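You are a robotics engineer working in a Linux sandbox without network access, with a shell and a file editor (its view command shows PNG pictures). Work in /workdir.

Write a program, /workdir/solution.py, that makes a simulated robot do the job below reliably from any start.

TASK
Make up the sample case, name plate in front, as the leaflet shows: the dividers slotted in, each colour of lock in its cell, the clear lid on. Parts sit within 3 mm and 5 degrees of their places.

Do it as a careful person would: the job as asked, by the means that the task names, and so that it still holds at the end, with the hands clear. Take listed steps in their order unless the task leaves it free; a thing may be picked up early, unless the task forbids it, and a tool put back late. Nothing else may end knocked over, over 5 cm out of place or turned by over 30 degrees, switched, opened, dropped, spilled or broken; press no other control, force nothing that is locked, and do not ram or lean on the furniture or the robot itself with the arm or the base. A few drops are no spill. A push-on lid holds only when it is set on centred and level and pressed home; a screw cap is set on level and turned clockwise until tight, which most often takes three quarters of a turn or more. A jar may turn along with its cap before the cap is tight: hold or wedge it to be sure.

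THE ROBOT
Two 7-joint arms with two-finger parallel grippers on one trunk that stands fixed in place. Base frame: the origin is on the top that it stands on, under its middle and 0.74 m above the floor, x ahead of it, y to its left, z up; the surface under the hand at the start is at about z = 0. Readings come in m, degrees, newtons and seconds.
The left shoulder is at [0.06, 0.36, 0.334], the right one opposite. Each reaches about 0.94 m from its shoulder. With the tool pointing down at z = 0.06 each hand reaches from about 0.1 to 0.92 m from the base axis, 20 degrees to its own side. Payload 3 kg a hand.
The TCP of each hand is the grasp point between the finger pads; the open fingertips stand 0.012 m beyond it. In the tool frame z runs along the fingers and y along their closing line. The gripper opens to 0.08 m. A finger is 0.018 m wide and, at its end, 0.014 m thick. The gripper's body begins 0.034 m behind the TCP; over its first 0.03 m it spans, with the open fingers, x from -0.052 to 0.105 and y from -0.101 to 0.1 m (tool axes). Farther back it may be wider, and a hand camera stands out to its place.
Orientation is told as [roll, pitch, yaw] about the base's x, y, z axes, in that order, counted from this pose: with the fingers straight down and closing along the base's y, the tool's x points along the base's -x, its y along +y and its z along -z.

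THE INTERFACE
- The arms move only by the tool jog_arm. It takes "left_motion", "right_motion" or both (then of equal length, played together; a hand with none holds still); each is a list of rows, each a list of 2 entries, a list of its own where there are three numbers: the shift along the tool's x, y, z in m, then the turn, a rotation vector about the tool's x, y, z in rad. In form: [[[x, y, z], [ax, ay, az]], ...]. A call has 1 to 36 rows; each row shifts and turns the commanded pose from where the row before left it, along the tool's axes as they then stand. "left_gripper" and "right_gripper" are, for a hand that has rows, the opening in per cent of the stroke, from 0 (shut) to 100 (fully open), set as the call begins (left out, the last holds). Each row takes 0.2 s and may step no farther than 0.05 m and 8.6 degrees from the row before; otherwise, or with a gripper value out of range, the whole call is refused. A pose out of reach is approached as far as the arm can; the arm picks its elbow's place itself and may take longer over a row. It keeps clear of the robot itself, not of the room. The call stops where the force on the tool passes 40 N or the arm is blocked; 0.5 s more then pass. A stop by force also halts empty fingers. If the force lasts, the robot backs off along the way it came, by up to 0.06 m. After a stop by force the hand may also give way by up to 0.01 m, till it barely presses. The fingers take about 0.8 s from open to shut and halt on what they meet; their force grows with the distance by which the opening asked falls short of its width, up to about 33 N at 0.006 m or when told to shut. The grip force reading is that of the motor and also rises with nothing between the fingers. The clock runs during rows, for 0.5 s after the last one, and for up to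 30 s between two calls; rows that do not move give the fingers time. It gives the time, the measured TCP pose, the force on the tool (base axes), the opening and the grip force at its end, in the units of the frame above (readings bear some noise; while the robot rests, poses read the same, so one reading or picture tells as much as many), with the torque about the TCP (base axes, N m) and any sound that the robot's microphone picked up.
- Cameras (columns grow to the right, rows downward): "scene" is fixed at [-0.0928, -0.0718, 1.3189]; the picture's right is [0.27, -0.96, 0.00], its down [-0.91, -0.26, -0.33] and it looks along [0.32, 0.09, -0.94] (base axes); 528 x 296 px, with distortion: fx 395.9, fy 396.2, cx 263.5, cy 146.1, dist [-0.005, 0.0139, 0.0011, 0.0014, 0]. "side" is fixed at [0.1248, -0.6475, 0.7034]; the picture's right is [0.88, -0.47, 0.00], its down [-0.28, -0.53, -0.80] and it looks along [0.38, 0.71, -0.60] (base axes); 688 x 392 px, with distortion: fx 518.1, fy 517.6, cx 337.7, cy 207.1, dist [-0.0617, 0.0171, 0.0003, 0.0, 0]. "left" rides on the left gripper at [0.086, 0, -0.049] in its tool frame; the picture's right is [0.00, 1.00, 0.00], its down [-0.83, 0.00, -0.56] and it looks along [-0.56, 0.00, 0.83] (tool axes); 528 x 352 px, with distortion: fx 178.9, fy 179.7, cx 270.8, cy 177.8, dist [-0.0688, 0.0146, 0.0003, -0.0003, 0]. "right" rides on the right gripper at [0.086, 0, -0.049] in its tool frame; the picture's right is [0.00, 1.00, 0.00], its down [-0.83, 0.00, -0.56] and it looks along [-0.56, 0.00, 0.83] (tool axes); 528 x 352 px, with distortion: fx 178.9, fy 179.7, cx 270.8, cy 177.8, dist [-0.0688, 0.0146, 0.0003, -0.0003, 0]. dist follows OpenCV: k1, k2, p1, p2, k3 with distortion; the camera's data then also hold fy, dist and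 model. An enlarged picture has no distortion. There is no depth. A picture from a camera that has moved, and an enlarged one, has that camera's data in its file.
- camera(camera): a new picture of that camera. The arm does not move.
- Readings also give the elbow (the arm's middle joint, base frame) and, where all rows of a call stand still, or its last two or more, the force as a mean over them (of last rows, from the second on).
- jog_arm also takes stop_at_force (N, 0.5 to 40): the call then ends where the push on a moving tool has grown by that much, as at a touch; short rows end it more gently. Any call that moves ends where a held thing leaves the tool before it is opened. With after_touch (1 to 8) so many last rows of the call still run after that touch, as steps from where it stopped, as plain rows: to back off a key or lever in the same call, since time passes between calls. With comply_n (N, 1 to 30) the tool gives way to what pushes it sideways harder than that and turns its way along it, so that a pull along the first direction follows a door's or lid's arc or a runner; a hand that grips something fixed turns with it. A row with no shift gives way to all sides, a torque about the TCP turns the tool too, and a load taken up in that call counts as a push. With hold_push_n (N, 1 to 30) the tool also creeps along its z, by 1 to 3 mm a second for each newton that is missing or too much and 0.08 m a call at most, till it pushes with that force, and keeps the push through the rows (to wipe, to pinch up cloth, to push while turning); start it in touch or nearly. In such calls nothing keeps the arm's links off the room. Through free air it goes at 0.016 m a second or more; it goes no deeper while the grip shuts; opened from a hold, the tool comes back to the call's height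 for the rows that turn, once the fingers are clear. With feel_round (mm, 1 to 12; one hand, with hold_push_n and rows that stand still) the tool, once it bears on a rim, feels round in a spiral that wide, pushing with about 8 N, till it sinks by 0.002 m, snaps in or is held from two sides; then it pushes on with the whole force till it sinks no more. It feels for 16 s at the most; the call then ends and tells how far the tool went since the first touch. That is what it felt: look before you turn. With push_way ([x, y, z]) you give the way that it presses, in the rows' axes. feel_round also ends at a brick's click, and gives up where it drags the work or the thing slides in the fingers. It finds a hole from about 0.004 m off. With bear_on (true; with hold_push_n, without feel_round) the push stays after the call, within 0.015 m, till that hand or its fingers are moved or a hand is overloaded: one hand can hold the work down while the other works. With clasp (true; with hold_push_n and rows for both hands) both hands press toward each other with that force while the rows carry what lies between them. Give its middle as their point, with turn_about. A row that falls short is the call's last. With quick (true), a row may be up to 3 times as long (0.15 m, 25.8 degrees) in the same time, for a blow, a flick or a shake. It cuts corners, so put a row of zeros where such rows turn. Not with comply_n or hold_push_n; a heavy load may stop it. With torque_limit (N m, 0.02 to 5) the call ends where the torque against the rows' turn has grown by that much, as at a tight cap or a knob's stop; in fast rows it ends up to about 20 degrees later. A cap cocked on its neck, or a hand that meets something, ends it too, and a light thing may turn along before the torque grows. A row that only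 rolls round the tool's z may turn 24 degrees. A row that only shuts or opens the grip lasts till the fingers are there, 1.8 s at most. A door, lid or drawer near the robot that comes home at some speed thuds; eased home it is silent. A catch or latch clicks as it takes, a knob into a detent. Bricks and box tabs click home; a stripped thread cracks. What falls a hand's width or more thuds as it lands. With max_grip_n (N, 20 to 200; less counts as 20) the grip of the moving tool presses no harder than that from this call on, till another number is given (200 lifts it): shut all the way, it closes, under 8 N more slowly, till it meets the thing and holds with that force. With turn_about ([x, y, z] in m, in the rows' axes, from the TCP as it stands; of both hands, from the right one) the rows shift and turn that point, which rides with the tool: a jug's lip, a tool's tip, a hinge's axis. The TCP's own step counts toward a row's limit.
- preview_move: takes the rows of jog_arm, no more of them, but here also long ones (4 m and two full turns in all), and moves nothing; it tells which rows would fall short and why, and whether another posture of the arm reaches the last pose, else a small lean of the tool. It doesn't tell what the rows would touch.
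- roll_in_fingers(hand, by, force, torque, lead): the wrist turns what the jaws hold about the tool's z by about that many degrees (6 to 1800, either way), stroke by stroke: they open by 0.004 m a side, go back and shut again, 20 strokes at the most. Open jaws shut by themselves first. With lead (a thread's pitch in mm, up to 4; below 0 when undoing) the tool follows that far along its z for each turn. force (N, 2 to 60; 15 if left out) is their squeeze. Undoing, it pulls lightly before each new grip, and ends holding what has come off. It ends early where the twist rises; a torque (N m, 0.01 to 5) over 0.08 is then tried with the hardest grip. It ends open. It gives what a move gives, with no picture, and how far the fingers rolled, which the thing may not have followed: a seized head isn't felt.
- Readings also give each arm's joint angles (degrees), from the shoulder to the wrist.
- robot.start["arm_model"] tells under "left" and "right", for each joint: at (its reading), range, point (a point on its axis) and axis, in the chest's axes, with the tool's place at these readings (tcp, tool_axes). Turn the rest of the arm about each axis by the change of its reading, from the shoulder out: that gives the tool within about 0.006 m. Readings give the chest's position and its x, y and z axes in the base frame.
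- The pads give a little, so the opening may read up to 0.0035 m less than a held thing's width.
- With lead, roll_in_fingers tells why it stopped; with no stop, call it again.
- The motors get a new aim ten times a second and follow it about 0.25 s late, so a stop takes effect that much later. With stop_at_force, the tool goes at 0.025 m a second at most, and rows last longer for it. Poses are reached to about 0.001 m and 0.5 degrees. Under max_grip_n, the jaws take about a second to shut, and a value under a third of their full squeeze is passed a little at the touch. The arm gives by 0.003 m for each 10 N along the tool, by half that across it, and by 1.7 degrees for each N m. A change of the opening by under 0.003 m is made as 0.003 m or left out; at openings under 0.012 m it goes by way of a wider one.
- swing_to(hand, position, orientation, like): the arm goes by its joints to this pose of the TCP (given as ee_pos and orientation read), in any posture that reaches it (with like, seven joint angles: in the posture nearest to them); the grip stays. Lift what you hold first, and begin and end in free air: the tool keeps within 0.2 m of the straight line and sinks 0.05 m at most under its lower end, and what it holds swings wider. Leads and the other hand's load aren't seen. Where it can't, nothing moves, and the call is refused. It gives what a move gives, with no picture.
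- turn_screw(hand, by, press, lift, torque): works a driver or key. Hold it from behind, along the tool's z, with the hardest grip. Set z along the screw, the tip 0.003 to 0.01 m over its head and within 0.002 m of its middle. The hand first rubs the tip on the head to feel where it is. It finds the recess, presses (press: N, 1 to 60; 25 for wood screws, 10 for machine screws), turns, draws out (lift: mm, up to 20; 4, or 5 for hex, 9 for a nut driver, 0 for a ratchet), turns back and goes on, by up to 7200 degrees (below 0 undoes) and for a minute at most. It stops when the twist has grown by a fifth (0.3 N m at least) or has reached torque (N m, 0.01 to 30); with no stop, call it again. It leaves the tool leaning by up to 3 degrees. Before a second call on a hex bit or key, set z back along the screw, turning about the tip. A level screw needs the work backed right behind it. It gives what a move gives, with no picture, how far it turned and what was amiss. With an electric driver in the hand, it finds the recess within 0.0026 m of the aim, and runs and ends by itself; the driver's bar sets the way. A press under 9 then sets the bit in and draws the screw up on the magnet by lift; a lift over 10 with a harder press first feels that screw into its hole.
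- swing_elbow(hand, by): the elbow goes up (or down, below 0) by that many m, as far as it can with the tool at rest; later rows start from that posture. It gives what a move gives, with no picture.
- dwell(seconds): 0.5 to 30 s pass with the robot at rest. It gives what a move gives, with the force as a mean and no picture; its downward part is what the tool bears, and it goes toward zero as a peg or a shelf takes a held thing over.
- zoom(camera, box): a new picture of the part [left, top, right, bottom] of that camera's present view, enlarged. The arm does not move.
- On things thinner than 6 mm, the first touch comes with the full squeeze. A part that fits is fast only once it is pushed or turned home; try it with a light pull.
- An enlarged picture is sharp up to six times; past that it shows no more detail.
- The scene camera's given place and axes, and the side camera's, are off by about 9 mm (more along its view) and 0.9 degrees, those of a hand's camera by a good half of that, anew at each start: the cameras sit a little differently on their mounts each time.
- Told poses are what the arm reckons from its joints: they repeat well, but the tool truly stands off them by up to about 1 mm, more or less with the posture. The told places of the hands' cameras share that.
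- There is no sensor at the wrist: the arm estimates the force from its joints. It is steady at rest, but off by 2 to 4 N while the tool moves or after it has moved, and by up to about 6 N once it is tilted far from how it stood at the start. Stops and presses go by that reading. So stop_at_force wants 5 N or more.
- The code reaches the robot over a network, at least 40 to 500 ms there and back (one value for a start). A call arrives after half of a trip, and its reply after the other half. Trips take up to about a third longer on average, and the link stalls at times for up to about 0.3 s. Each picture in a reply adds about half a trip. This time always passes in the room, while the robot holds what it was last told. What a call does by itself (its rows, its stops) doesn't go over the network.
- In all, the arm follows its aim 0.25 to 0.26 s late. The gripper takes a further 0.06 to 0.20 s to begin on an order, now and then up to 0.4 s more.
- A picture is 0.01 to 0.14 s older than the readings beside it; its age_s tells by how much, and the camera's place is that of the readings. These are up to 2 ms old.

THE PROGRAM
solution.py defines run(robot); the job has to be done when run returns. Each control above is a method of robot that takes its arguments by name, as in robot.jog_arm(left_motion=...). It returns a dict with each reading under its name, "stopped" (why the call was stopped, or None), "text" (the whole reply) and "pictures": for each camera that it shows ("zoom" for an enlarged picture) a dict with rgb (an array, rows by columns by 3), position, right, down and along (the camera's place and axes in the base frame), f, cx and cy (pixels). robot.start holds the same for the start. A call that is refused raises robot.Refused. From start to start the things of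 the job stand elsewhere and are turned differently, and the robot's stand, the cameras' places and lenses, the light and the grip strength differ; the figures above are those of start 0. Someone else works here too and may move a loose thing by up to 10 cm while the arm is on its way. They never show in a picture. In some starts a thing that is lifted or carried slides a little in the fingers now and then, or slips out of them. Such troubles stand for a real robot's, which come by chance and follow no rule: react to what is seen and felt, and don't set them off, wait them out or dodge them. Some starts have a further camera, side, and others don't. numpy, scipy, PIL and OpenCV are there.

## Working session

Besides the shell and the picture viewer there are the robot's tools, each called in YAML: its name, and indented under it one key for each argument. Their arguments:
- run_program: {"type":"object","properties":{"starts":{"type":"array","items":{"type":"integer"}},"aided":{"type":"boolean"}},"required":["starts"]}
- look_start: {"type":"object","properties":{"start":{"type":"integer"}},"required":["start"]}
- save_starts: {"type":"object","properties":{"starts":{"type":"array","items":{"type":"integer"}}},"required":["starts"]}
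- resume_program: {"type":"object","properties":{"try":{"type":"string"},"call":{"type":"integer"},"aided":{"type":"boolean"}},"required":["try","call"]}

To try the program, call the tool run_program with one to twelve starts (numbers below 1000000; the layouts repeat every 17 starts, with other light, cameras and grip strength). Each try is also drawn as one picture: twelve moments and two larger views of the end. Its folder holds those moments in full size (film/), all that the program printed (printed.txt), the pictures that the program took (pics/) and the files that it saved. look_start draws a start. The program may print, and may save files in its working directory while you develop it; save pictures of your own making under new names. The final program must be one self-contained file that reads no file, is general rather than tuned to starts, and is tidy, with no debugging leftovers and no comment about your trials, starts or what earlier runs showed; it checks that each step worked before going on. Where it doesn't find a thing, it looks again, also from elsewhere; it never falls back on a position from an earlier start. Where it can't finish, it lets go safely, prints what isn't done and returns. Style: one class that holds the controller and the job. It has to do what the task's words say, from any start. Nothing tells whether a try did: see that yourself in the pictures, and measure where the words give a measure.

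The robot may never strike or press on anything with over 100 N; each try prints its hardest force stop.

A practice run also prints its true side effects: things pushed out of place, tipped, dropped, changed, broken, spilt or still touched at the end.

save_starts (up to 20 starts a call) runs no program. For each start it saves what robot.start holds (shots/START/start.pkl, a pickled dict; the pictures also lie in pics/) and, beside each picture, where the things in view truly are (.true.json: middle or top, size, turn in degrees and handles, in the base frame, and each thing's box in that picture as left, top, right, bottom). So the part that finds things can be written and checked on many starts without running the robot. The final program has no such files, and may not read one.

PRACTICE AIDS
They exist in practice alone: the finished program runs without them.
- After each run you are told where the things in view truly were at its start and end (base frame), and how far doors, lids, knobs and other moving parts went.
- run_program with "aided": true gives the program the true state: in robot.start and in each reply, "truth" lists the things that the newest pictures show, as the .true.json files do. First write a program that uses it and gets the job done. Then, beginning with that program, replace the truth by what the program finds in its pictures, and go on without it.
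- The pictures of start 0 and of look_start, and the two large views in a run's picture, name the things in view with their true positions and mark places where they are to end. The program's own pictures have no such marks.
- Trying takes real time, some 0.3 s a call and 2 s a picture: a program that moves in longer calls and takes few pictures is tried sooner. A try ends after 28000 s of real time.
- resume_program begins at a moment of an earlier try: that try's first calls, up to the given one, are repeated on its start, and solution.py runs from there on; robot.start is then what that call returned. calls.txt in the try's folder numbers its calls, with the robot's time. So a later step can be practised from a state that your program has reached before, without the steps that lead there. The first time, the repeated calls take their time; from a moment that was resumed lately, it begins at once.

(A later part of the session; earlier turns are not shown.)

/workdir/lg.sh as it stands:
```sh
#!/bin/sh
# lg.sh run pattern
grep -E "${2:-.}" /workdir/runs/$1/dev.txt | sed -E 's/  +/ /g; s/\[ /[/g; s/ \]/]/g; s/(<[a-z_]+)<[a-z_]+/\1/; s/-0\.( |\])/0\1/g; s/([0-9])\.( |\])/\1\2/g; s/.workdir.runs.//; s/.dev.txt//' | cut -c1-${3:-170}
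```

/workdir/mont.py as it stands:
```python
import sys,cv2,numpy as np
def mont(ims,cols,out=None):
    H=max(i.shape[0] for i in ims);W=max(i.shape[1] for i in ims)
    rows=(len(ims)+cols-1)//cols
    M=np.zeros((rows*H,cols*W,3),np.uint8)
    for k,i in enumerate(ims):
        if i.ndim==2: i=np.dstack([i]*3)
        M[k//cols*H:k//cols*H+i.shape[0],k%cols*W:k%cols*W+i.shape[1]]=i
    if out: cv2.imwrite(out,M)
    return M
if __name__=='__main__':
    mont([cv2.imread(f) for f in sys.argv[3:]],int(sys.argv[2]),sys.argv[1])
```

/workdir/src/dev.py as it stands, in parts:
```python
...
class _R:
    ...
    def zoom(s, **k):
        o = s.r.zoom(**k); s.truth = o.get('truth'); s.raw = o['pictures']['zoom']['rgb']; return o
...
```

```bash
cd /workdir && ./lg.sh 036_start96 'lid|TROUBLE|STEP' 200 | tail -60; echo; ./lg.sh 036_start99 '.' 200 | grep -B12 -A14 TROUBLE
```

```text
[14 t150] STEP slot in divider 1 True
[19 t202] STEP slot in divider 2 True
[24 t254] STEP slot in divider 3 True
[29 t306] STEP slot in divider 4 True
[30 t334] feel slide<make_room -0.5 [0 -0.6 -0.5 0.1 -0.1 0.1] [-0.2, 0.1, -0.1]
[30 t342] slide [-8 -13.9 0 0 0 0]
[36 t402] feel slide<nudge -0.1 [-0.6 -0.3 -0.1 0.1 -0.2 -0.1] [1.0, 0.7, -1.4]
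[36 t410] slide [-0.3 1.8 0 0 0 0.4]
[38 t413] STEP lay in the red lock True
[44 t463] feel slide<nudge 0.1 [0.1 0.6 0.1 0.2 0.1 0] [1.4, 0.6, -0.6]
[44 t470] slide [-0.3 2.5 0 0 0 0.3]
[46 t473] STEP lay in the orange lock True
[52 t537] feel slide<nudge 0.1 [0.6 -0.1 0.1 0.1 -0.4 0] [0.8, 0.3, -0.5]
[52 t545] slide [-0.1 1.5 0 0 0 0]
[54 t548] STEP lay in the yellow lock True
[60 t592] STEP lay in the green lock True
[66 t644] STEP lay in the blue lock True
[72 t706] feel slide<nudge -0.4 [0.1 -0.6 -0.4 -0.2 0.1 -0.3] [-0.4, 1.7, -0.4]
[72 t714] slide [0.3 2 0 0 0 -0.5]
[74 t717] STEP lay in the purple lock True
[80 t768] feel slide<nudge 0.1 [0 0.4 0.1 0.2 -0.2 -0.1] [-0.9, 0.9, -1.3]
[80 t775] slide [0.3 1.6 0 0 0 -0.9]
[82 t778] STEP lay in the white lock True
[88 t872] feel slide<tip_in 0.5 [0.4 0.3 0.5 0 0.3 0] [-1.2, -0.3, 0.5]
[88 t880] slide [0 0 0 0 0 0]
[90 t883] STEP lay in the black lock True
[107 t936] find_lid [224.4 219.7 -3.7] 0.97
[108 t940] fit put_lid<close_lid ase lid [0.1 0.1 0 0 0 0.1] 0.91 err [-1.1 -1.9 -0.5] 1.4 tilt 0
[108 t945] feel grasp<put_lid -0.6 [0 -0.1 -0.6 -0.1 -0.1 0] [-0.8, 1.4, -1.6]
[109 t955] fit refit_case<hover_at_case le case [-0.2 0 0.4 0 0 0] 0.83 err [-0.4 -1.5 -0.1] 1.0 tilt 0
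[110 t955] fit_held_lid [-0.6 0.2 0.4 -0.6 0 -0.3] 0.81
[110 t970] feel put_lid<close_lid 2.8 [0.4 0.3 2.8 -0.1 -0.2 -0.2] [-0.8, 1.0, 3.3]
[111 t978] fit lid_on_case<close_lid ase lid [0.3 0 0 0 0 -0.1] 0.50 err [0.5 -1.8 0.5] 0.7 tilt 0
[112 t982] fit put_lid<close_lid ase lid [0.1 0.1 0 0 0 -0.2] 0.96 err [-1.1 -1.8 0.5] 0.9 tilt 0
[112 t991] feel grasp<put_lid -1.0 [-0.2 0.2 -1 0.2 0.2 0.1] [-0.6, 2.2, -2.5]
[113 t997] fit refit_case<hover_at_case le case [-0.3 0 0.5 0 0 0] 0.80 err [0 -1.6 -0.2] 0.9 tilt 0
[114 t997] fit_held_lid [0.1 0.2 0.4 -0.8 -0.1 -0.4] 0.82
[114 t1015] feel put_lid<close_lid 5.6 [-0.1 0.9 5.6 0.2 -0.1 0] [-0.1, 2.6, -2.1]
[115 t1022] fit lid_on_case<close_lid ase lid [-0.3 -0.1 0 0 0 -0.1] 0.50 err [0.6 -1.2 0.5] 0.6 tilt 0
[116 t1026] fit put_lid<close_lid ase lid [0 -0.1 0 0 0 -0.2] 0.95 err [-0.5 -1.3 0.5] 0.9 tilt 0
[116 t1032] feel grasp<put_lid -0.4 [-0.1 0.4 -0.4 -0.1 -0.1 0] [-0.5, 0.7, -0.3]
[117 t1038] fit refit_case<hover_at_case le case [-0.3 0 0.5 0 0 0] 0.83 err [0.4 -1.3 0.2] 0.9 tilt 0
[118 t1038] fit_held_lid [-0.2 0 -0.1 -0.5 0.2 -0.4] 0.81
[118 t1053] feel put_lid<close_lid 3.2 [0.2 0.3 3.2 -0.3 0.1 -0.2] [0.4, 0.6, -1.3]
[119 t1060] fit lid_on_case<close_lid ase lid [0.4 -0.1 0 0 0 -0.1] 0.50 err [0.8 -1 0.5] 0.7 tilt 0
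[119 t1060] TROUBLE the lid does not sit in the middle right 
[120 t1071] fit lid_on_case<close_lid ase lid [0.3 0 0 0 0 -0.1] 0.50 err [0.6 -1 0.5] 0.7 tilt 0
[121 t1075] fit put_lid<close_lid ase lid [0 0.1 0 0 0 -0.2] 0.94 err [-0.5 -0.9 0.5] 0.9 tilt 0
[121 t1079] feel grasp<put_lid -0.1 [-0.2 0.2 -0.1 -0.2 -0.1 -0.3] [-0.1, 0.2, -1.4]
[122 t1086] fit refit_case<hover_at_case le case [-0.3 0 0.5 0 0 0] 0.81 err [0.1 -1.7 0.1] 0.9 tilt 0
[123 t1086] fit_held_lid [0 -0.1 0.1 -0.3 0.1 -0.6] 0.83
[123 t1099] feel put_lid<close_lid 2.9 [0.4 0.9 2.9 -0.4 0.2 0.1] [-1.8, 2.5, 2.2]
[124 t1107] fit lid_on_case<close_lid ase lid [0.3 0.1 0 0 0 -0.1] 0.50 err [0.4 -0.9 0.5] 0.7 tilt 0
[125 t1111] fit put_lid<close_lid ase lid [0.1 -0.2 0 0 0 -0.2] 0.81 err [-0.5 -1.1 0.5] 0.9 tilt 0
[125 t1116] feel grasp<put_lid 0.6 [-0.4 0.2 0.6 -0.2 0 -0.2] [1.2, 0.6, -1.3]
[126 t1122] fit refit_case<hover_at_case le case [-0.3 0 0.5 0 0 0] 0.83 err [0 -1.3 0.2] 0.9 tilt 0
[127 t1122] fit_held_lid [0.4 -0.2 -0.8 -0.3 -0.1 -0.1] 0.85
[127 t1135] feel put_lid<close_lid 2.8 [0.2 0.4 2.8 -0.5 0.1 -0.3] [-1.4, 0.4, 4.5]
[128 t1143] fit lid_on_case<close_lid ase lid [0 0.1 0 0 0 -0.1] 0.50 err [0.4 -0.8 0.5] 0.7 tilt 0
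[128 t1143] STEP put the lid on True

[23 t261] feel grasp<take_divider 0.3 [0.1 -0.2 0.3 0.1 -0.3 -0.1] [2.0, -1.1, 2.3]
[23 t263] grasp right [0 -0.3 0 0.1 -0.3 -0.1] 0.0026 [56.8, 77.3, 17.2, 39.7, -18.5, 64.5, -8.2]
[24 t270] fit refit_case<hover_at_case le case [0.1 -0.1 -0.2 0 0 0] 0.89 err [1.3 -0.3 0] -0.3 tilt 0
[25 t270] fit insert_divider<slot_divider divider [-0.1 0.1 0 0.6 0 -0.1] 0.99 err [0.8 -0.2 0.5] -0.4 tilt 1
[25 t277] STOP follow<move stopped in row 13 (right hand): the force on the tool changed by as much as was asked; the commanded pose now [0.2661, 0.0618, 0.0282] [-0.5, -1.4, 2.9] 0.0026
[25 t283] feel insert_divider<slot_divider 2.3 [-0.3 0.4 2.3 0.1 0.1 -0.2] [-0.1, -1.4, 2.9]
[26 t291] fit refit_case<inspect le case [0.2 0.3 -0.6 0 0 0.1] 0.80 err [1.2 -0.3 -0.2] -0.3 tilt 0
[26 t291] fit check_divider<slot_divider divider [-0.8 0 1.6 0 -0.1 0] 0.97 err [-0.7 -0.2 1.6] -0.3 tilt 0
[26 t291] STEP slot in divider 3 True
[27 t303] find_rack [422.8 338 -12] 1.00
[28 t312] fit take_divider<fetch_divider divider [0.1 -0.2 0 0 0 0] 0.74 err [0.2 0.3 0] 0.3 tilt 0
[28 t320] feel grasp<take_divider 11.2 [-2.2 0.4 11.2 0.1 -0.1 0] [1.8, -0.3, 2.7]
[28 t324] TROUBLE the fingers met something on the way down right 
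[29 t338] find_rack [422.8 338 -12] 1.00
[30 t346] fit take_divider<fetch_divider divider [0.2 -0.8 0 0 0 -0.1] 0.71 err [0.6 0.3 0] 0.2 tilt 0
[30 t355] feel grasp<take_divider 1.1 [-2.9 1.5 1.1 -0.2 -0.1 0.2] [3.8, -2.9, 0.6]
[30 t357] grasp right [-2.9 1.5 1 -0.1 -0.1 0.2] 0.0026 [61.8, 83.8, -0.3, 25.8, 0.2, 70.2, -15.7]
[31 t364] fit refit_case<hover_at_case le case [0.1 0.1 -0.3 0 0 -0.1] 0.84 err [1.2 -0.1 0] -0.4 tilt 0
[32 t364] fit insert_divider<slot_divider divider [0.1 0.2 0 0.7 0 -0.1] 1.00 err [0.4 -0.1 -0.6] -0.3 tilt 0
[32 t374] feel insert_divider<slot_divider 2.0 [0.2 -0.5 2 0.2 -0.2 0.1] [0.6, -0.3, 2.5]
[33 t382] fit refit_case<inspect le case [0.1 0.3 -0.5 0 0 0.1] 0.81 err [1.3 -0.1 -0.2] -0.3 tilt 0
[33 t382] fit check_divider<slot_divider divider [0 0 0.8 0 0.1 0] 0.99 err [0.1 0.3 0.8] -0.3 tilt 0
[33 t382] STEP slot in divider 4 True
[34 t395] find_lock red [501.8 78 -0.6] 0.61
[35 t406] fit fetch_lock<lay_lock le lock [1.4 0 0 0 0 0.6] 0.80 err [1.2 0.1 0] 0.0 tilt 0
[35 t411] feel grasp<fetch_lock 0.1 [-0.5 0 0.1 -0.2 -0.1 -0.1] [1.1, 0.5, 1.6]
[35 t413] grasp right [-0.5 0.1 0.3 -0.1 -0.1 -0.1] 0.0281 [45.1, 41.2, -0.2, 109.1, -0.1, 29.8, 45.2]
```

```bash
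cd /workdir && for s in 99 96; do echo $s; awk '{printf "%s:%s%s ", $1,int($2),substr($4,1,1)}' runs/035_start$s/calls.txt | cut -c1-4200; echo; done; awk 'NF>4' runs/035_start99/calls.txt | head
```

```text
99
1:2s 2:4s 3:9j 4:9z 5:16j 6:16z 7:21j 8:21z 9:26j 10:26z 11:32j 12:34s 13:37s 14:40s 15:46j 16:46z 17:52j 18:53z 19:58j 20:58z 21:63j 22:63z 23:72j 24:73j 25:74z 26:77j 27:77z 28:112j 29:113s 30:120j 31:120z 32:128j 33:128z 34:129j 35:132j 36:134j 37:136j 38:138j 39:140j 40:146j 41:147z 42:154j 43:154z 44:156j 45:158j 46:160j 47:162j 48:167j 49:167z 50:168z 51:169j 52:171j 53:172j 54:174j 55:177j 56:179j 57:181j 58:185j 59:185z 60:189j 61:190s 62:197j 63:197z 64:205j 65:205z 66:206j 67:208j 68:209j 69:211j 70:213j 71:215j 72:217j 73:221j 74:221z 75:222z 76:224j 77:225j 78:227j 79:228j 80:232j 81:234j 82:236j 83:240j 84:240z 85:243j 86:244s 87:251j 88:252z 89:261j 90:261z 91:263j 92:265j 93:267j 94:269j 95:274j 96:274z 97:274z 98:276j 99:278j 100:279j 101:280j 102:284j 103:286d 104:288j 105:290j 106:294j 107:294z 108:298j 109:299s 110:306j 111:306z 112:315j 113:316s 114:319s 115:323s 116:330j 117:330z 118:332j 119:334j 120:336j 121:338j 122:344j 123:344z 124:345z 125:347j 126:348j 127:350j 128:351j 129:355j 130:356d 131:358j 132:360j 133:364j 134:364z 135:368j 136:369s 137:378j 138:378z 139:387j 140:389j 141:389z 142:391j 143:393j 144:395j 145:398j 146:401j 147:402z 148:402z 149:404j 150:406j 151:408j 152:409j 153:412j 154:413z 155:413z 156:417j 157:418j 158:420j 159:422j 160:424j 161:426j 162:427j 163:428j 164:430j 165:433j 166:434z 167:434z 168:438j 169:439j 170:442j 171:443j 172:445j 173:446j 174:447j 175:449j 176:452j 177:453z 178:453z 179:458j 180:459s 181:463j 182:464z 183:469j 184:470j 185:473j 186:474j 187:477j 188:478j 189:479j 190:481j 191:484j 192:485z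 193:489j 194:490z 195:491j 196:493j 197:495j 198:498j 199:500j 200:503j 201:504z 202:504z 203:507j 204:508j 205:509j 206:511j 207:512j 208:514j 209:516j 210:519j 211:519z 212:520z 213:524j 214:525j 215:526j 216:528j 217:531j 218:532j 219:534j 220:535d 221:537j 222:539j 223:542j 224:542z 225:543z 226:546j 227:548j 228:549j 229:552j 230:553j 231:555j 232:557d 233:558j 234:560j 235:563j 236:563z 237:564z 238:568j 239:569j 240:570j 241:573j 242:575j 243:576j 244:578j 245:579j 246:581j 247:584j 248:584z 249:585z 250:589j 251:590s 252:595j 253:595z 254:600j 255:600z 256:602j 257:604j 258:607j 259:609j 260:612j 261:612z 262:613z 263:615j 264:617j 265:618j 266:620j 267:621j 268:623j 269:625j 270:628j 271:628z 272:629z 273:634j 274:635s 275:639j 276:639z 277:644j 278:644z 279:646j 280:649j 281:651j 282:653j 283:657j 284:657z 285:658z 286:660j 287:661j 288:663j 289:664j 290:665j 291:667j 292:669j 293:672j 294:673z 295:673z 296:678j 297:679s 298:683j 299:684z 300:690j 301:691s 302:693s 303:696s 304:700j 305:701z 306:702j 307:704j 308:706j 309:708j 310:710j 311:715j 312:715z 313:716z 314:718j 315:719j 316:721j 317:723j 318:724j 319:728j 320:728z 321:729z 322:734j 323:735s 324:743j 325:743z 326:752j 327:754j 328:754z 329:756j 330:757j 331:759j 332:760j 333:763j 334:765j 335:767j 336:771j 337:773j 338:773z 339:774z 340:776j 341:777j 342:779j 343:780j 344:782j 345:784j 346:785j 347:789j 348:789z 349:789z 350:795j 351:796s 352:800j 353:801z 354:805j 355:806z 356:807j 357:810j 358:812j 359:814j 360:818j 361:818z 362:819z 363:821j 364:823j 365:824j 366:825j 367:827j 368:829j 369:830j 370:834j 371:834z 372:835z 373:838j 374:840j 375:841j 376:842j 377:845j 378:847j 379:848j 380:850j 381:851j 382:853j 383:856j 384:856z 385:857z 386:862j 387:863s 388:868j 389:868z 390:873j 391:874z 392:875j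 393:877j 394:878j 395:880j 396:882j 397:884j 398:887j 399:891j 400:892z 401:892z 402:894j 403:896j 404:897j 405:898j 406:900j 407:902j 408:903j 409:907j 410:907z 411:907z 412:911j 413:913j 414:916j 415:917j 416:919j 417:921j 418:923j 419:924j 420:926j 421:927j 422:930j 423:931j 424:933j 425:934j 426:935j 427:937j 428:941j 429:941z 430:941z 431:945j 432:946j 433:948j 434:949j 435:952j 436:954j 437:956j 438:957j 439:959j 440:961j 441:964j 442:964z 443:965z 444:968j 445:969j 446:972j 447:974j 448:976j 449:977j 450:979j 451:981j 452:984j 453:984z 454:985z 455:990j 456:991s 457:996j 458:996z 459:997z 460:999j 461:1000z 462:1000z 463:1003j 464:1003z 465:1003z 466:1006j 467:1006z 468:1007z 469:1010j 470:1010z 471:1011z 472:1013j 473:1014z 474:1014z 475:1017j 476:1017z 477:1018z 478:1020j 479:1020z 480:1021z

96
1:2s 2:5s 3:11j 4:11z 5:17j 6:17z 7:22j 8:23z 9:27j 10:28z 11:33j 12:35s 13:38s 14:41s 15:46j 16:46z 17:51j 18:52z 19:57j 20:57z 21:62j 22:62z 23:71j 24:73j 25:73z 26:76j 27:77z 28:111j 29:112s 30:118j 31:118z 32:125j 33:126z 34:127j 35:129j 36:131j 37:133j 38:138j 39:139z 40:139z 41:141j 42:142j 43:144j 44:145j 45:149j 46:151d 47:153j 48:155j 49:159j 50:159z 51:162j 52:163s 53:170j 54:170z 55:178j 56:178z 57:180j 58:181j 59:184j 60:186j 61:188j 62:192j 63:193z 64:193z 65:195j 66:196j 67:198j 68:199j 69:202j 70:205j 71:207j 72:211j 73:211z 74:214j 75:215s 76:221j 77:222z 78:231j 79:231z 80:233j 81:235j 82:237j 83:239j 84:244j 85:244z 86:245z 87:246j 88:248j 89:249j 90:251j 91:253j 92:255d 93:256j 94:258d 95:260j 96:262j 97:262z 98:262z 99:264j 100:266j 101:268j 102:270d 103:272j 104:273d 105:275j 106:277j 107:277z 108:278z 109:279j 110:281j 111:282j 112:284j 113:286j 114:288d 115:290j 116:291d 117:293j 118:295j 119:295z 120:296z 121:298j 122:299j 123:300j 124:303j 125:305d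 126:307j 127:308d 128:310j 129:315j 130:316j 131:318j 132:319j 133:321j 134:323j 135:325j 136:328j 137:329s 138:333j 139:333z 140:336j 141:337s 142:344j 143:344z 144:353j 145:353z 146:355j 147:357j 148:359j 149:361j 150:366j 151:366z 152:367z 153:369j 154:370j 155:371j 156:373j 157:376j 158:378j 159:381j 160:385j 161:385z 162:388j 163:389s 164:395j 165:396z 166:405j 167:405z 168:407j 169:408j 170:409j 171:411j 172:413j 173:415j 174:417j 175:422j 176:422z 177:423z 178:425j 179:426j 180:428j 181:429j 182:433j 183:435d 184:437j 185:439j 186:442j 187:443z 188:446j 189:447s 190:455j 191:456z 192:466j 193:467j 194:468j 195:471j 196:473j 197:475j 198:477j 199:478j 200:480j 201:488j 202:489j 203:490z 204:499j 205:500j 206:501z 207:502j 208:504j 209:505j 210:506j 211:509j 212:511j 213:514j 214:517j 215:517z 216:518z 217:520j 218:521j 219:523j 220:524j 221:525j 222:527j 223:529j 224:532j 225:532z 226:533z 227:538j 228:539s 229:543j 230:544z 231:548j 232:549z 233:550j 234:553j 235:555j 236:557j 237:560j 238:560z 239:561z 240:563j 241:565j 242:566j 243:567j 244:569j 245:571j 246:572j 247:576j 248:576z 249:576z 250:580j 251:581j 252:584j 253:586j 254:587j 255:588j 256:589j 257:591j 258:594j 259:595z 260:595z 261:600j 262:601s 263:609j 264:609z 265:619j 266:620j 267:621z 268:622j 269:625j 270:627j 271:629j 272:633j 273:633z 274:633z 275:636j 276:637j 277:639j 278:640j 279:641j 280:643j 281:645j 282:648j 283:649z 284:649z 285:653j 286:654j 287:655j 288:657j 289:659j 290:661j 291:662j 292:664j 293:665j 294:667j 295:670j 296:670z 297:671z 298:676j 299:677s 300:681j 301:681z 302:686j 303:686z 304:688j 305:691j 306:693j 307:695j 308:699j 309:699z 310:700z 311:702j 312:703j 313:705j 314:706j 315:707j 316:709j 317:711j 318:714j 319:714z 320:715z 321:720j 322:721s 323:725j 324:725z 325:731j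 326:732z 327:733j 328:736j 329:738j 330:740j 331:745j 332:746z 333:746z 334:748j 335:750j 336:751j 337:752j 338:754j 339:756j 340:757j 341:766j 342:767j 343:767z 344:768z 345:773j 346:774s 347:782j 348:782z 349:791j 350:793j 351:793z 352:795j 353:797j 354:799j 355:802j 356:806j 357:806z 358:807z 359:809j 360:811j 361:812j 362:813j 363:815j 364:817j 365:818j 366:822j 367:822z 368:823z 369:826j 370:827j 371:830j 372:832j 373:833j 374:834j 375:836j 376:838j 377:841j 378:841z 379:842z 380:846j 381:847s 382:852j 383:852z 384:857j 385:857z 386:859j 387:860j 388:862j 389:864j 390:866j 391:869j 392:872j 393:872z 394:873z 395:875j 396:877j 397:878j 398:879j 399:881j 400:883j 401:884j 402:888j 403:888z 404:889z 405:892j 406:894j 407:895j 408:896j 409:899j 410:901j 411:902j 412:904d 413:905j 414:907j 415:910j 416:910z 417:911z 418:914j 419:916j 420:917j 421:919j 422:921j 423:923j 424:924j 425:926j 426:927j 427:929j 428:932j 429:932z 430:933z 431:937j 432:939s 433:945j 434:946z 435:953j 436:954s 437:957s 438:961s 439:966j 440:966z 441:967j 442:970j 443:972j 444:974j 445:979j 446:979z 447:980z 448:982j 449:983j 450:985j 451:986j 452:990j 453:990z 454:991z 455:996j 456:997s 457:1001j 458:1002z 459:1002z 460:1005j 461:1005z 462:1006z 463:1008j 464:1008z 465:1009z 466:1011j 467:1012z 468:1012z 469:1015j 470:1015z 471:1016z 472:1018j 473:1019z 474:1019z 475:1022j 476:1022z 477:1022z 478:1025j 479:1025z 480
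```

```bash
cd /workdir && ./lg.sh 036_start96 'mount|le case|divider|STOP' 170 | head -70; ./lg.sh 036_start96 'inspect' 170 | tail -8; awk '$1>478{printf "%s:%s%s ", $1,int($2),substr($4,1,1)}' runs/035_start99/calls.txt; cat off.py
```

```text
[1 t18] fit calibrate<calibrate_hand le case [-0.1 0 -0.4 0 -0.1 0] 0.97 err [-1.7 4.9 2] 0.1 tilt 0
[2 t23] fit calibrate<calibrate_hand le case [-0.1 0.2 -0.4 -0.1 0 0] 0.97 err [5.6 2.9 1.9] 0.2 tilt 0
[3 t28] fit calibrate<calibrate_hand le case [-0.1 0 -0.3 0.2 0.1 0] 0.93 err [3.9 -4.7 2.3] 0.2 tilt 0
[3 t28] solve_mount 0.47
[3 t28] mount left [-5.8 -1.4 3.4 -0.7 0.3 0.2] [284 -35.9 0 0 0 1.2]
[5 t52] fit calibrate<calibrate_hand le case [-0.3 0 -0.5 -0.1 -0.2 0] 0.90 err [-6.2 -0.5 5.3] 0.8 tilt 0
[6 t57] fit calibrate<calibrate_hand le case [-0.1 -0.5 -0.3 -0.1 0.1 0] 0.92 err [0 -6.7 4.9] 0.8 tilt 0
[7 t62] fit calibrate<calibrate_hand le case [-0.5 0 -0.4 0.1 0.1 -0.1] 0.88 err [6.3 -0.9 5.2] 0.8 tilt 0
[7 t62] solve_mount 1.0
[7 t62] mount right [-0.3 -1 7.8 -0.9 0 0] [283.2 -36.8 0 0 0 1.8]
[11 t117] fit take_divider<fetch_divider divider [0.6 -0.6 0 0 0 -0.1] 0.94 err [1.1 -1.8 0] 0.9 tilt 0
[11 t121] feel grasp<take_divider 0.3 [0.4 0.2 0.3 -0.1 0.1 0.2] [0.6, 2.1, -0.8]
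[12 t130] fit refit_case<hover_at_case le case [-0.1 0.2 0 0 0 0] 0.93 err [1.2 -0.6 0.1] 0.8 tilt 0
[13 t130] fit insert_divider<slot_divider divider [-0.2 -0.4 0 0.1 0 0.4] 0.77 err [0.6 -0.8 -0.1] 1.1 tilt 0
[13 t137] STOP follow<move stopped in row 13 (right hand): the force on the tool changed by as much as was asked; the commanded pose now [0.2846, -0.0498, 0.0281] [-0.3, 
[13 t142] feel insert_divider<slot_divider 1.8 [0.2 -0.5 1.8 -0.1 0 0.1] [-0.2, 1.6, -1.8]
[14 t150] fit refit_case<inspect le case [-0.1 0.3 -0.6 0 0 0] 0.78 err [-0.1 -0.4 -0.2] 0.9 tilt 0
[14 t150] fit check_divider<slot_divider divider [0.6 0 1.9 0 0.3 0] 0.98 err [-1.2 0.2 1.9] 0.9 tilt 0
[14 t150] STEP slot in divider 1 True
[16 t169] fit take_divider<fetch_divider divider [-0.2 -1 0 0 0 -0.1] 0.99 err [0.8 -3 0] 1.3 tilt 0
[16 t176] feel grasp<take_divider -0.5 [-0.2 0.6 -0.5 -0.1 -0.2 0.1] [0.0, 0.2, -0.6]
[17 t184] fit refit_case<hover_at_case le case [0 -0.1 -0.1 0 0 0.1] 0.77 err [1.1 -2.1 0.4] 0.9 tilt 0
[18 t184] fit insert_divider<slot_divider divider [1.6 -0.7 0 0.1 0 0.3] 0.90 err [-0.6 -0.5 -0.3] 0.5 tilt 0
[18 t194] feel insert_divider<slot_divider 2.1 [0 0.5 2.1 0.3 -0.3 0] [-0.4, 1.0, 1.4]
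[19 t202] fit refit_case<inspect le case [-0.1 0.4 -0.6 0 0 0] 0.77 err [0.5 -1.3 -0.4] 0.9 tilt 0
[19 t202] fit check_divider<slot_divider divider [-0.8 0 1.3 0 -0.5 0] 0.95 err [-1.9 -0.7 1.3] 0.9 tilt 0
[19 t202] STEP slot in divider 2 True
[21 t222] fit take_divider<fetch_divider divider [1.3 -1.3 0 0 0 -0.2] 0.68 err [1.1 -1.8 0] 0.4 tilt 0
[21 t226] feel grasp<take_divider 0.4 [-0.1 0.1 0.4 -0.1 0.3 0] [0.1, 1.2, -0.2]
[22 t234] fit refit_case<hover_at_case le case [0.2 0 -0.3 0 0 0] 0.85 err [0.7 -2.4 -0.2] 0.9 tilt 0
[23 t234] fit insert_divider<slot_divider divider [-0.2 -0.8 0 0 0 0.3] 0.89 err [0.2 -1.3 0.1] 0.5 tilt 1
[23 t241] STOP follow<move stopped in row 13 (right hand): the force on the tool changed by as much as was asked; the commanded pose now [0.298, -0.0368, 0.0287] [-0.9, 0
[23 t246] feel insert_divider<slot_divider 2.2 [0.2 0.5 2.2 0 0.1 0] [-0.5, 1.1, -0.8]
[24 t254] fit refit_case<inspect le case [-0.1 0.4 -0.6 0 0 0] 0.76 err [0.5 -1 -0.6] 1.0 tilt 0
[24 t254] fit check_divider<slot_divider divider [0.4 0 0.8 0 -0.3 0] 0.99 err [-0.1 -1 0.8] 1.0 tilt 0
[24 t254] STEP slot in divider 3 True
[26 t274] fit take_divider<fetch_divider divider [0.8 -0.6 0 0 0 -0.1] 0.70 err [0.9 -2.1 0] 1.2 tilt 0
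[26 t278] feel grasp<take_divider -0.2 [0.2 0.5 -0.2 0 -0.1 0] [0.0, 1.6, -1.1]
[27 t287] fit refit_case<hover_at_case le case [0.2 0.1 -0.3 0 0 0] 0.86 err [-0.1 -1.9 -0.8] 0.9 tilt 0
[28 t287] fit insert_divider<slot_divider divider [-0.2 -0.8 0 0 0 0.3] 0.94 err [-0.8 -0.6 0.6] 0.6 tilt 0
[28 t297] feel insert_divider<slot_divider 2.3 [0.1 -0.6 2.3 -0.1 -0.2 -0.4] [-0.6, 1.2, 6.3]
[29 t306] fit refit_case<inspect le case [-0.2 0.3 -0.5 0 0 0] 0.79 err [-0.2 -0.7 -0.5] 0.9 tilt 0
[29 t306] fit check_divider<slot_divider divider [0.3 0 1 0 0.1 0] 0.99 err [0.7 -0.4 1] 0.9 tilt 0
[29 t306] STEP slot in divider 4 True
[33 t379] fit refit_case<hover_at_case le case [0.1 -0.1 0 0 0 0] 0.76 err [1 -1.7 0.8] 0.8 tilt 0
[35 t394] fit refit_case<inspect le case [-0.2 -0.2 -0.4 0 0 0] 0.98 err [0.7 -1.2 0.2] 0.9 tilt 0
[37 t413] fit refit_case<inspect le case [-0.2 -0.2 -0.4 0 0 0] 0.99 err [1 -1.2 0.3] 0.9 tilt 0
[41 t440] fit refit_case<hover_at_case le case [0 0 -0.2 0 0 0] 0.83 err [0.2 -2.3 0.1] 0.8 tilt 0
[43 t453] fit refit_case<inspect le case [-0.2 -0.1 -0.4 0 0 0] 0.99 err [0.2 -1.1 0.6] 0.9 tilt 0
[45 t473] fit refit_case<inspect le case [-0.2 -0.1 -0.4 0 0 0] 0.99 err [0 -0.9 0.6] 0.9 tilt 0
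[49 t513] fit refit_case<hover_at_case le case [0 0.1 -0.3 0 0 0] 0.83 err [-0.7 -1.9 -0.6] 0.8 tilt 0
[51 t526] fit refit_case<inspect le case [-0.2 0.1 -0.4 0 0 0] 0.99 err [-0.5 -0.9 0.9] 0.9 tilt 0
[53 t548] fit refit_case<inspect le case [-0.2 0.1 -0.4 0 0 0] 0.98 err [-0.5 -0.7 0.8] 0.9 tilt 0
[57 t577] fit refit_case<hover_at_case le case [0 0.2 -0.3 0 0 0] 0.84 err [-1.4 -1.2 -0.9] 0.8 tilt 0
[59 t592] fit refit_case<inspect le case [-0.2 0.3 -0.5 0 0 0] 0.98 err [-1.2 -0.6 1.2] 0.9 tilt 0
[63 t622] fit refit_case<hover_at_case le case [1 -0.5 0.9 0 0 0.1] 0.79 err [1.4 0.8 0.9] 0.9 tilt 0
[65 t644] fit refit_case<inspect le case [0 -0.3 -0.5 0 0 0] 0.98 err [0.8 0 0.3] 0.9 tilt 0
[69 t682] fit refit_case<hover_at_case le case [-0.4 -0.1 -0.2 0 0 0] 0.85 err [-0.1 -0.9 0] 1.1 tilt 0
[71 t698] fit refit_case<inspect le case [0 -0.1 -0.4 0 0 0] 0.98 err [0.1 0.2 0.5] 0.9 tilt 0
[73 t717] fit refit_case<inspect le case [0 -0.1 -0.4 0 0 0] 0.99 err [0.1 0.3 0.6] 0.8 tilt 0
[77 t745] fit refit_case<hover_at_case le case [-0.3 0 -0.2 0 0 0] 0.83 err [-0.6 -0.7 -0.5] 1.1 tilt 0
[79 t757] fit refit_case<inspect le case [-0.1 0.1 -0.4 0 0 0] 0.99 err [-0.4 0.4 0.8] 0.9 tilt 0
[81 t778] fit refit_case<inspect le case [-0.1 0.1 -0.4 0 0 0] 0.96 err [-0.5 -0.4 0.9] 0.8 tilt 0
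[85 t818] fit refit_case<hover_at_case le case [-0.1 0.3 -0.3 0 0 0.1] 0.79 err [-1.1 -0.9 -1] 1.1 tilt 0
[87 t833] fit refit_case<inspect le case [-0.1 0.4 -0.6 0 0 0] 0.98 err [-1 -0.4 1.1] 0.8 tilt 0
[89 t883] fit refit_case<inspect le case [-0.1 0.4 -0.9 0 0 0] 0.98 err [0.6 0.7 0.2] 0.2 tilt 0
[91 t894] fit refit_case<inspect le case [-0.2 -0.2 -0.4 0 0 0] 0.99 err [0.9 0.4 -0.2] 0.2 tilt 0
[93 t898] fit refit_case<inspect le case [-0.3 -0.1 -0.5 0 0 0] 0.98 err [0.6 0.2 -0.2] 0.2 tilt 0
[95 t901] fit refit_case<inspect le case [-0.4 0.1 -0.6 0 0 0] 0.99 err [0.7 0.3 -0.4] 0.2 tilt 0
[97 t904] fit refit_case<inspect le case [-0.4 0.3 -0.7 0 0 0] 0.98 err [0.1 0.5 -0.2] 0.2 tilt 0
[103 t915] fit refit_case<inspect le case [-0.1 0.1 -0.7 0 0 0] 0.99 err [0.7 0.5 0] 0.2 tilt 0
[105 t918] fit refit_case<inspect le case [-0.2 0.4 -0.9 0 0 -0.1] 0.98 err [0.4 0.5 -0.1] 0.2 tilt 0
[111 t978] fit refit_case<inspect le case [-0.1 0 -0.4 0 0 0] 0.95 err [0.4 -0.3 0.9] 0.8 tilt 0
[115 t1022] fit refit_case<inspect le case [-0.1 0 -0.4 0 0 0] 0.91 err [0.4 -0.7 1] 0.8 tilt 0
[119 t1060] fit refit_case<inspect le case [-0.1 0 -0.4 0 0 0] 0.96 err [0.5 -0.4 1] 0.8 tilt 0
[120 t1071] fit refit_case<inspect le case [-0.1 0 -0.4 0 0 0] 0.96 err [0.5 -0.5 0.9] 0.7 tilt 0
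[124 t1107] fit refit_case<inspect le case [-0.1 0 -0.5 0 0 0] 0.95 err [0.4 -0.5 0.8] 0.8 tilt 0
[128 t1143] fit refit_case<inspect le case [-0.2 0 -0.4 0 0 0] 0.92 err [0.6 -0.4 0.9] 0.8 tilt 0
479:1020z 480:1021z 481:1026j 482:1027s 483:1030s 484:1033s 485:1038j 486:1038z 487:1044j 488:1045s 489:1048s 490:1051s 491:1055j 492:1056z 493:1057j 494:1060j 495:1062j 496:1066j 497:1070j 498:1070z 499:1071z 500:1073j 501:1076j 502:1078j 503:1080j 504:1082j 505:1084j 506:1087j 507:1088z 508:1093j 509:1094s 510:1097s import pickle,glob,time,os
from mont import mont
for f in ('head','const','geom','vision','find'):
    if os.path.exists(f'src/{f}.py'): exec(compile(open(f'src/{f}.py').read(),f,'exec'))
exec(open('src/job.py').read().split('class Sample')[0])
np.set_printoptions(precision=2,suppress=True,linewidth=200)
def tpose(t,z=0):
    if 'divider' in t['name'] and 'holder' not in t['name']: return frame(*t['centre'][:2],t['centre'][2]-.012,t['yaw'])
    return frame(*t['centre'][:2],z,t['yaw']+90)
def load11(s):
    run=f'runs/011_start{s}';L=pickle.load(open(run+'/log.pkl','rb'));F=sorted(glob.glob(run+'/pics/*zoom.png'));V=[];T={};W={}
    for l,f in zip(L,F):
        p=l['pic'];h=l['hand'];rgb=cv2.imread(f)[:,:,::-1].astype(np.float32)
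        W.setdefault(h,table_colour(rgb))
        H=np.eye(4);H[:3,:3]=Rotation.from_matrix(np.array([p['right'],p['down'],p['along']]).T@CAMERA[:3,:3].T).as_matrix();H[:3,3]=l['state'][h+'_ee_pos']
        V.append(SimpleNamespace(rgb=rgb/W[h],raw=rgb,hand=H,eye=H@CAMERA,f=p['f'],centre=np.array([p['cx'],p['cy']]),screens=[(H,hand_boxes(l['state'][h+'_opening']))],tag=l['tag'],side=h))
        for t in l['truth']: T.setdefault(t['name'],t)
    if os.path.exists(run+'/mount.pkl'):
        M=pickle.load(open(run+'/mount.pkl','rb'))
        for v in V: v.eye=v.hand@M[v.side]
    return V,T
S11=(17,19,21,24,27,30,31,33)
def show(view,*mp):
    im=np.clip(view.rgb[:,:,::-1]*150,0,255).astype(np.uint8).copy()
    for m,p in mp:
        for q in drawn(view,m,p)[1]: cv2.circle(im,tuple(np.round(q).astype(int)),0,(0,255,0))
    return im
def dif(a,b):
    d=inv(a)@b; return np.r_[d[:3,3]*1000,Rotation.from_matrix(d[:3,:3]).as_rotvec(degrees=True)]
def load(run):
    if not run.startswith('runs/'): run=glob.glob('runs/'+run)[0]
    L=pickle.load(open(run+'/views.pkl','rb'));F=sorted(glob.glob(run+'/pics/*zoom.png'),key=lambda f:int(os.path.basename(f).split('_')[0]));V=[]
    for l,f in zip(L,F[-len(L):]):
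        v=SimpleNamespace(**l);v.rgb=np.float32(cv2.imread(f)[:,:,::-1]*l['gain']);v.file=f;V.append(v)
    return V
def shown(v):
    M={'sample case':case_model,'case lid':lid_model,'sample lock':lock_model}
    im=show(v);[cv2.circle(im,tuple(np.round(q).astype(int)),0,(0,255,0)) for f in v.fits for q in f[4]];cv2.putText(im,os.path.basename(v.file)[:4]+v.tag[:40],(2,12),0,.4,(0,0,255));return im
if __name__=='__main__':
    import sys
    ims=[]
    for a in sys.argv[1:]:
        if 'start' in a: V=load(a)
        else: ims.append(shown(V[int(a)]))
    mont(ims,min(3,len(ims)),'v/a.png')
```

```bash
cd /workdir && ls runs/035_start96/pics | grep png | sed -n 20,45p | tr '\n' ' '; cat mont.py; python3 - <<'E'
import cv2
from mont import mont
mont([cv2.imread(f'runs/035_start96/pics/{n:03d}_zoom.png') for n in (79,85,86,97,98,119,120,139,152)],3,'v/a.png')
E
```

```text
075_zoom.png 077_zoom.png 086_zoom.png 087_zoom.png 097_zoom.png 102_zoom.png 105_zoom.png 112_zoom.png 113_zoom.png 125_zoom.png 126_zoom.png 136_zoom.png 137_zoom.png 149_zoom.png 150_zoom.png 171_zoom.png 176_zoom.png 178_zoom.png 185_zoom.png 186_zoom.png 195_zoom.png 200_zoom.png 202_zoom.png 212_zoom.png 213_zoom.png 224_zoom.png import sys,cv2,numpy as np
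def mont(ims,cols,out=None):
    H=max(i.shape[0] for i in ims);W=max(i.shape[1] for i in ims)
    rows=(len(ims)+cols-1)//cols
    M=np.zeros((rows*H,cols*W,3),np.uint8)
    for k,i in enumerate(ims):
        if i.ndim==2: i=np.dstack([i]*3)
        M[k//cols*H:k//cols*H+i.shape[0],k%cols*W:k%cols*W+i.shape[1]]=i
    if out: cv2.imwrite(out,M)
    return M
if __name__=='__main__':
    mont([cv2.imread(f) for f in sys.argv[3:]],int(sys.argv[2]),sys.argv[1])[ WARN:0@0.020] global loadsave.cpp:275 findDecoder imread_('runs/035_start96/pics/079_zoom.png'): can't open/read file: check file path/integrity
[ WARN:0@0.021] global loadsave.cpp:275 findDecoder imread_('runs/035_start96/pics/085_zoom.png'): can't open/read file: check file path/integrity
[ WARN:0@0.035] global loadsave.cpp:275 findDecoder imread_('runs/035_start96/pics/098_zoom.png'): can't open/read file: check file path/integrity
[ WARN:0@0.035] global loadsave.cpp:275 findDecoder imread_('runs/035_start96/pics/119_zoom.png'): can't open/read file: check file path/integrity
[ WARN:0@0.035] global loadsave.cpp:275 findDecoder imread_('runs/035_start96/pics/120_zoom.png'): can't open/read file: check file path/integrity
[ WARN:0@0.035] global loadsave.cpp:275 findDecoder imread_('runs/035_start96/pics/139_zoom.png'): can't open/read file: check file path/integrity
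[ WARN:0@0.035] global loadsave.cpp:275 findDecoder imread_('runs/035_start96/pics/152_zoom.png'): can't open/read file: check file path/integrity
Traceback (most recent call last):
  File "<stdin>", line 3, in <module>
  File "/workdir/mont.py", line 3, in mont
    H=max(i.shape[0] for i in ims);W=max(i.shape[1] for i in ims)
  File "/workdir/mont.py", line 3, in <genexpr>
    H=max(i.shape[0] for i in ims);W=max(i.shape[1] for i in ims)
          ^^^^^^^
AttributeError: 'NoneType' object has no attribute 'shape'
```

View /workdir/v/a.png

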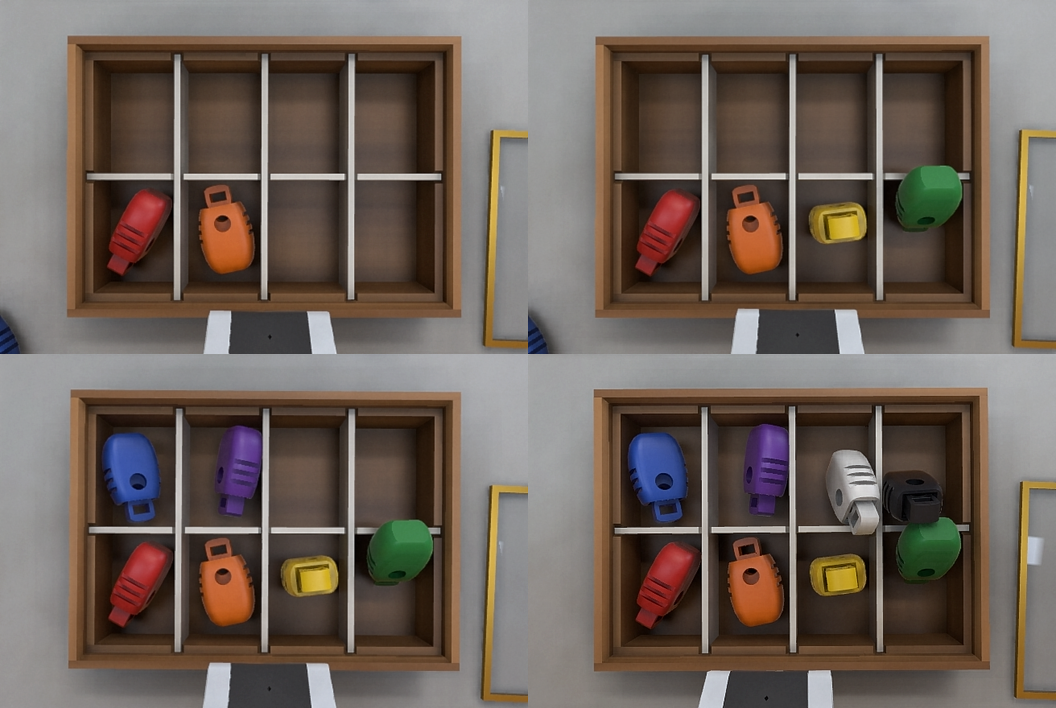

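```bash
cd /workdir && cat > pc.py <<'E'
import sys,glob,os,cv2
from mont import mont
def pics(run):
    Z=[int(l.split()[0]) for l in open(f'runs/{run}/calls.txt') if 'zoom' in l]
    F=sorted(glob.glob(f'runs/{run}/pics/*zoom.png'),key=lambda f:int(os.path.basename(f).split('_')[0]))
    return dict(zip(Z[-len(F):],F))
if __name__=='__main__':
    P=pics(sys.argv[1]);I=[]
    for n in sys.argv[2:]:
        im=cv2.imread(P[int(n)]);cv2.putText(im,n,(2,14),0,.5,(0,0,255));I.append(im)
    mont(I,min(3,len(I)),'v/a.png')
E
python3 pc.py 035_start96 79 85 86 97 98 119 120 139 152
```

```text
(no output)
```

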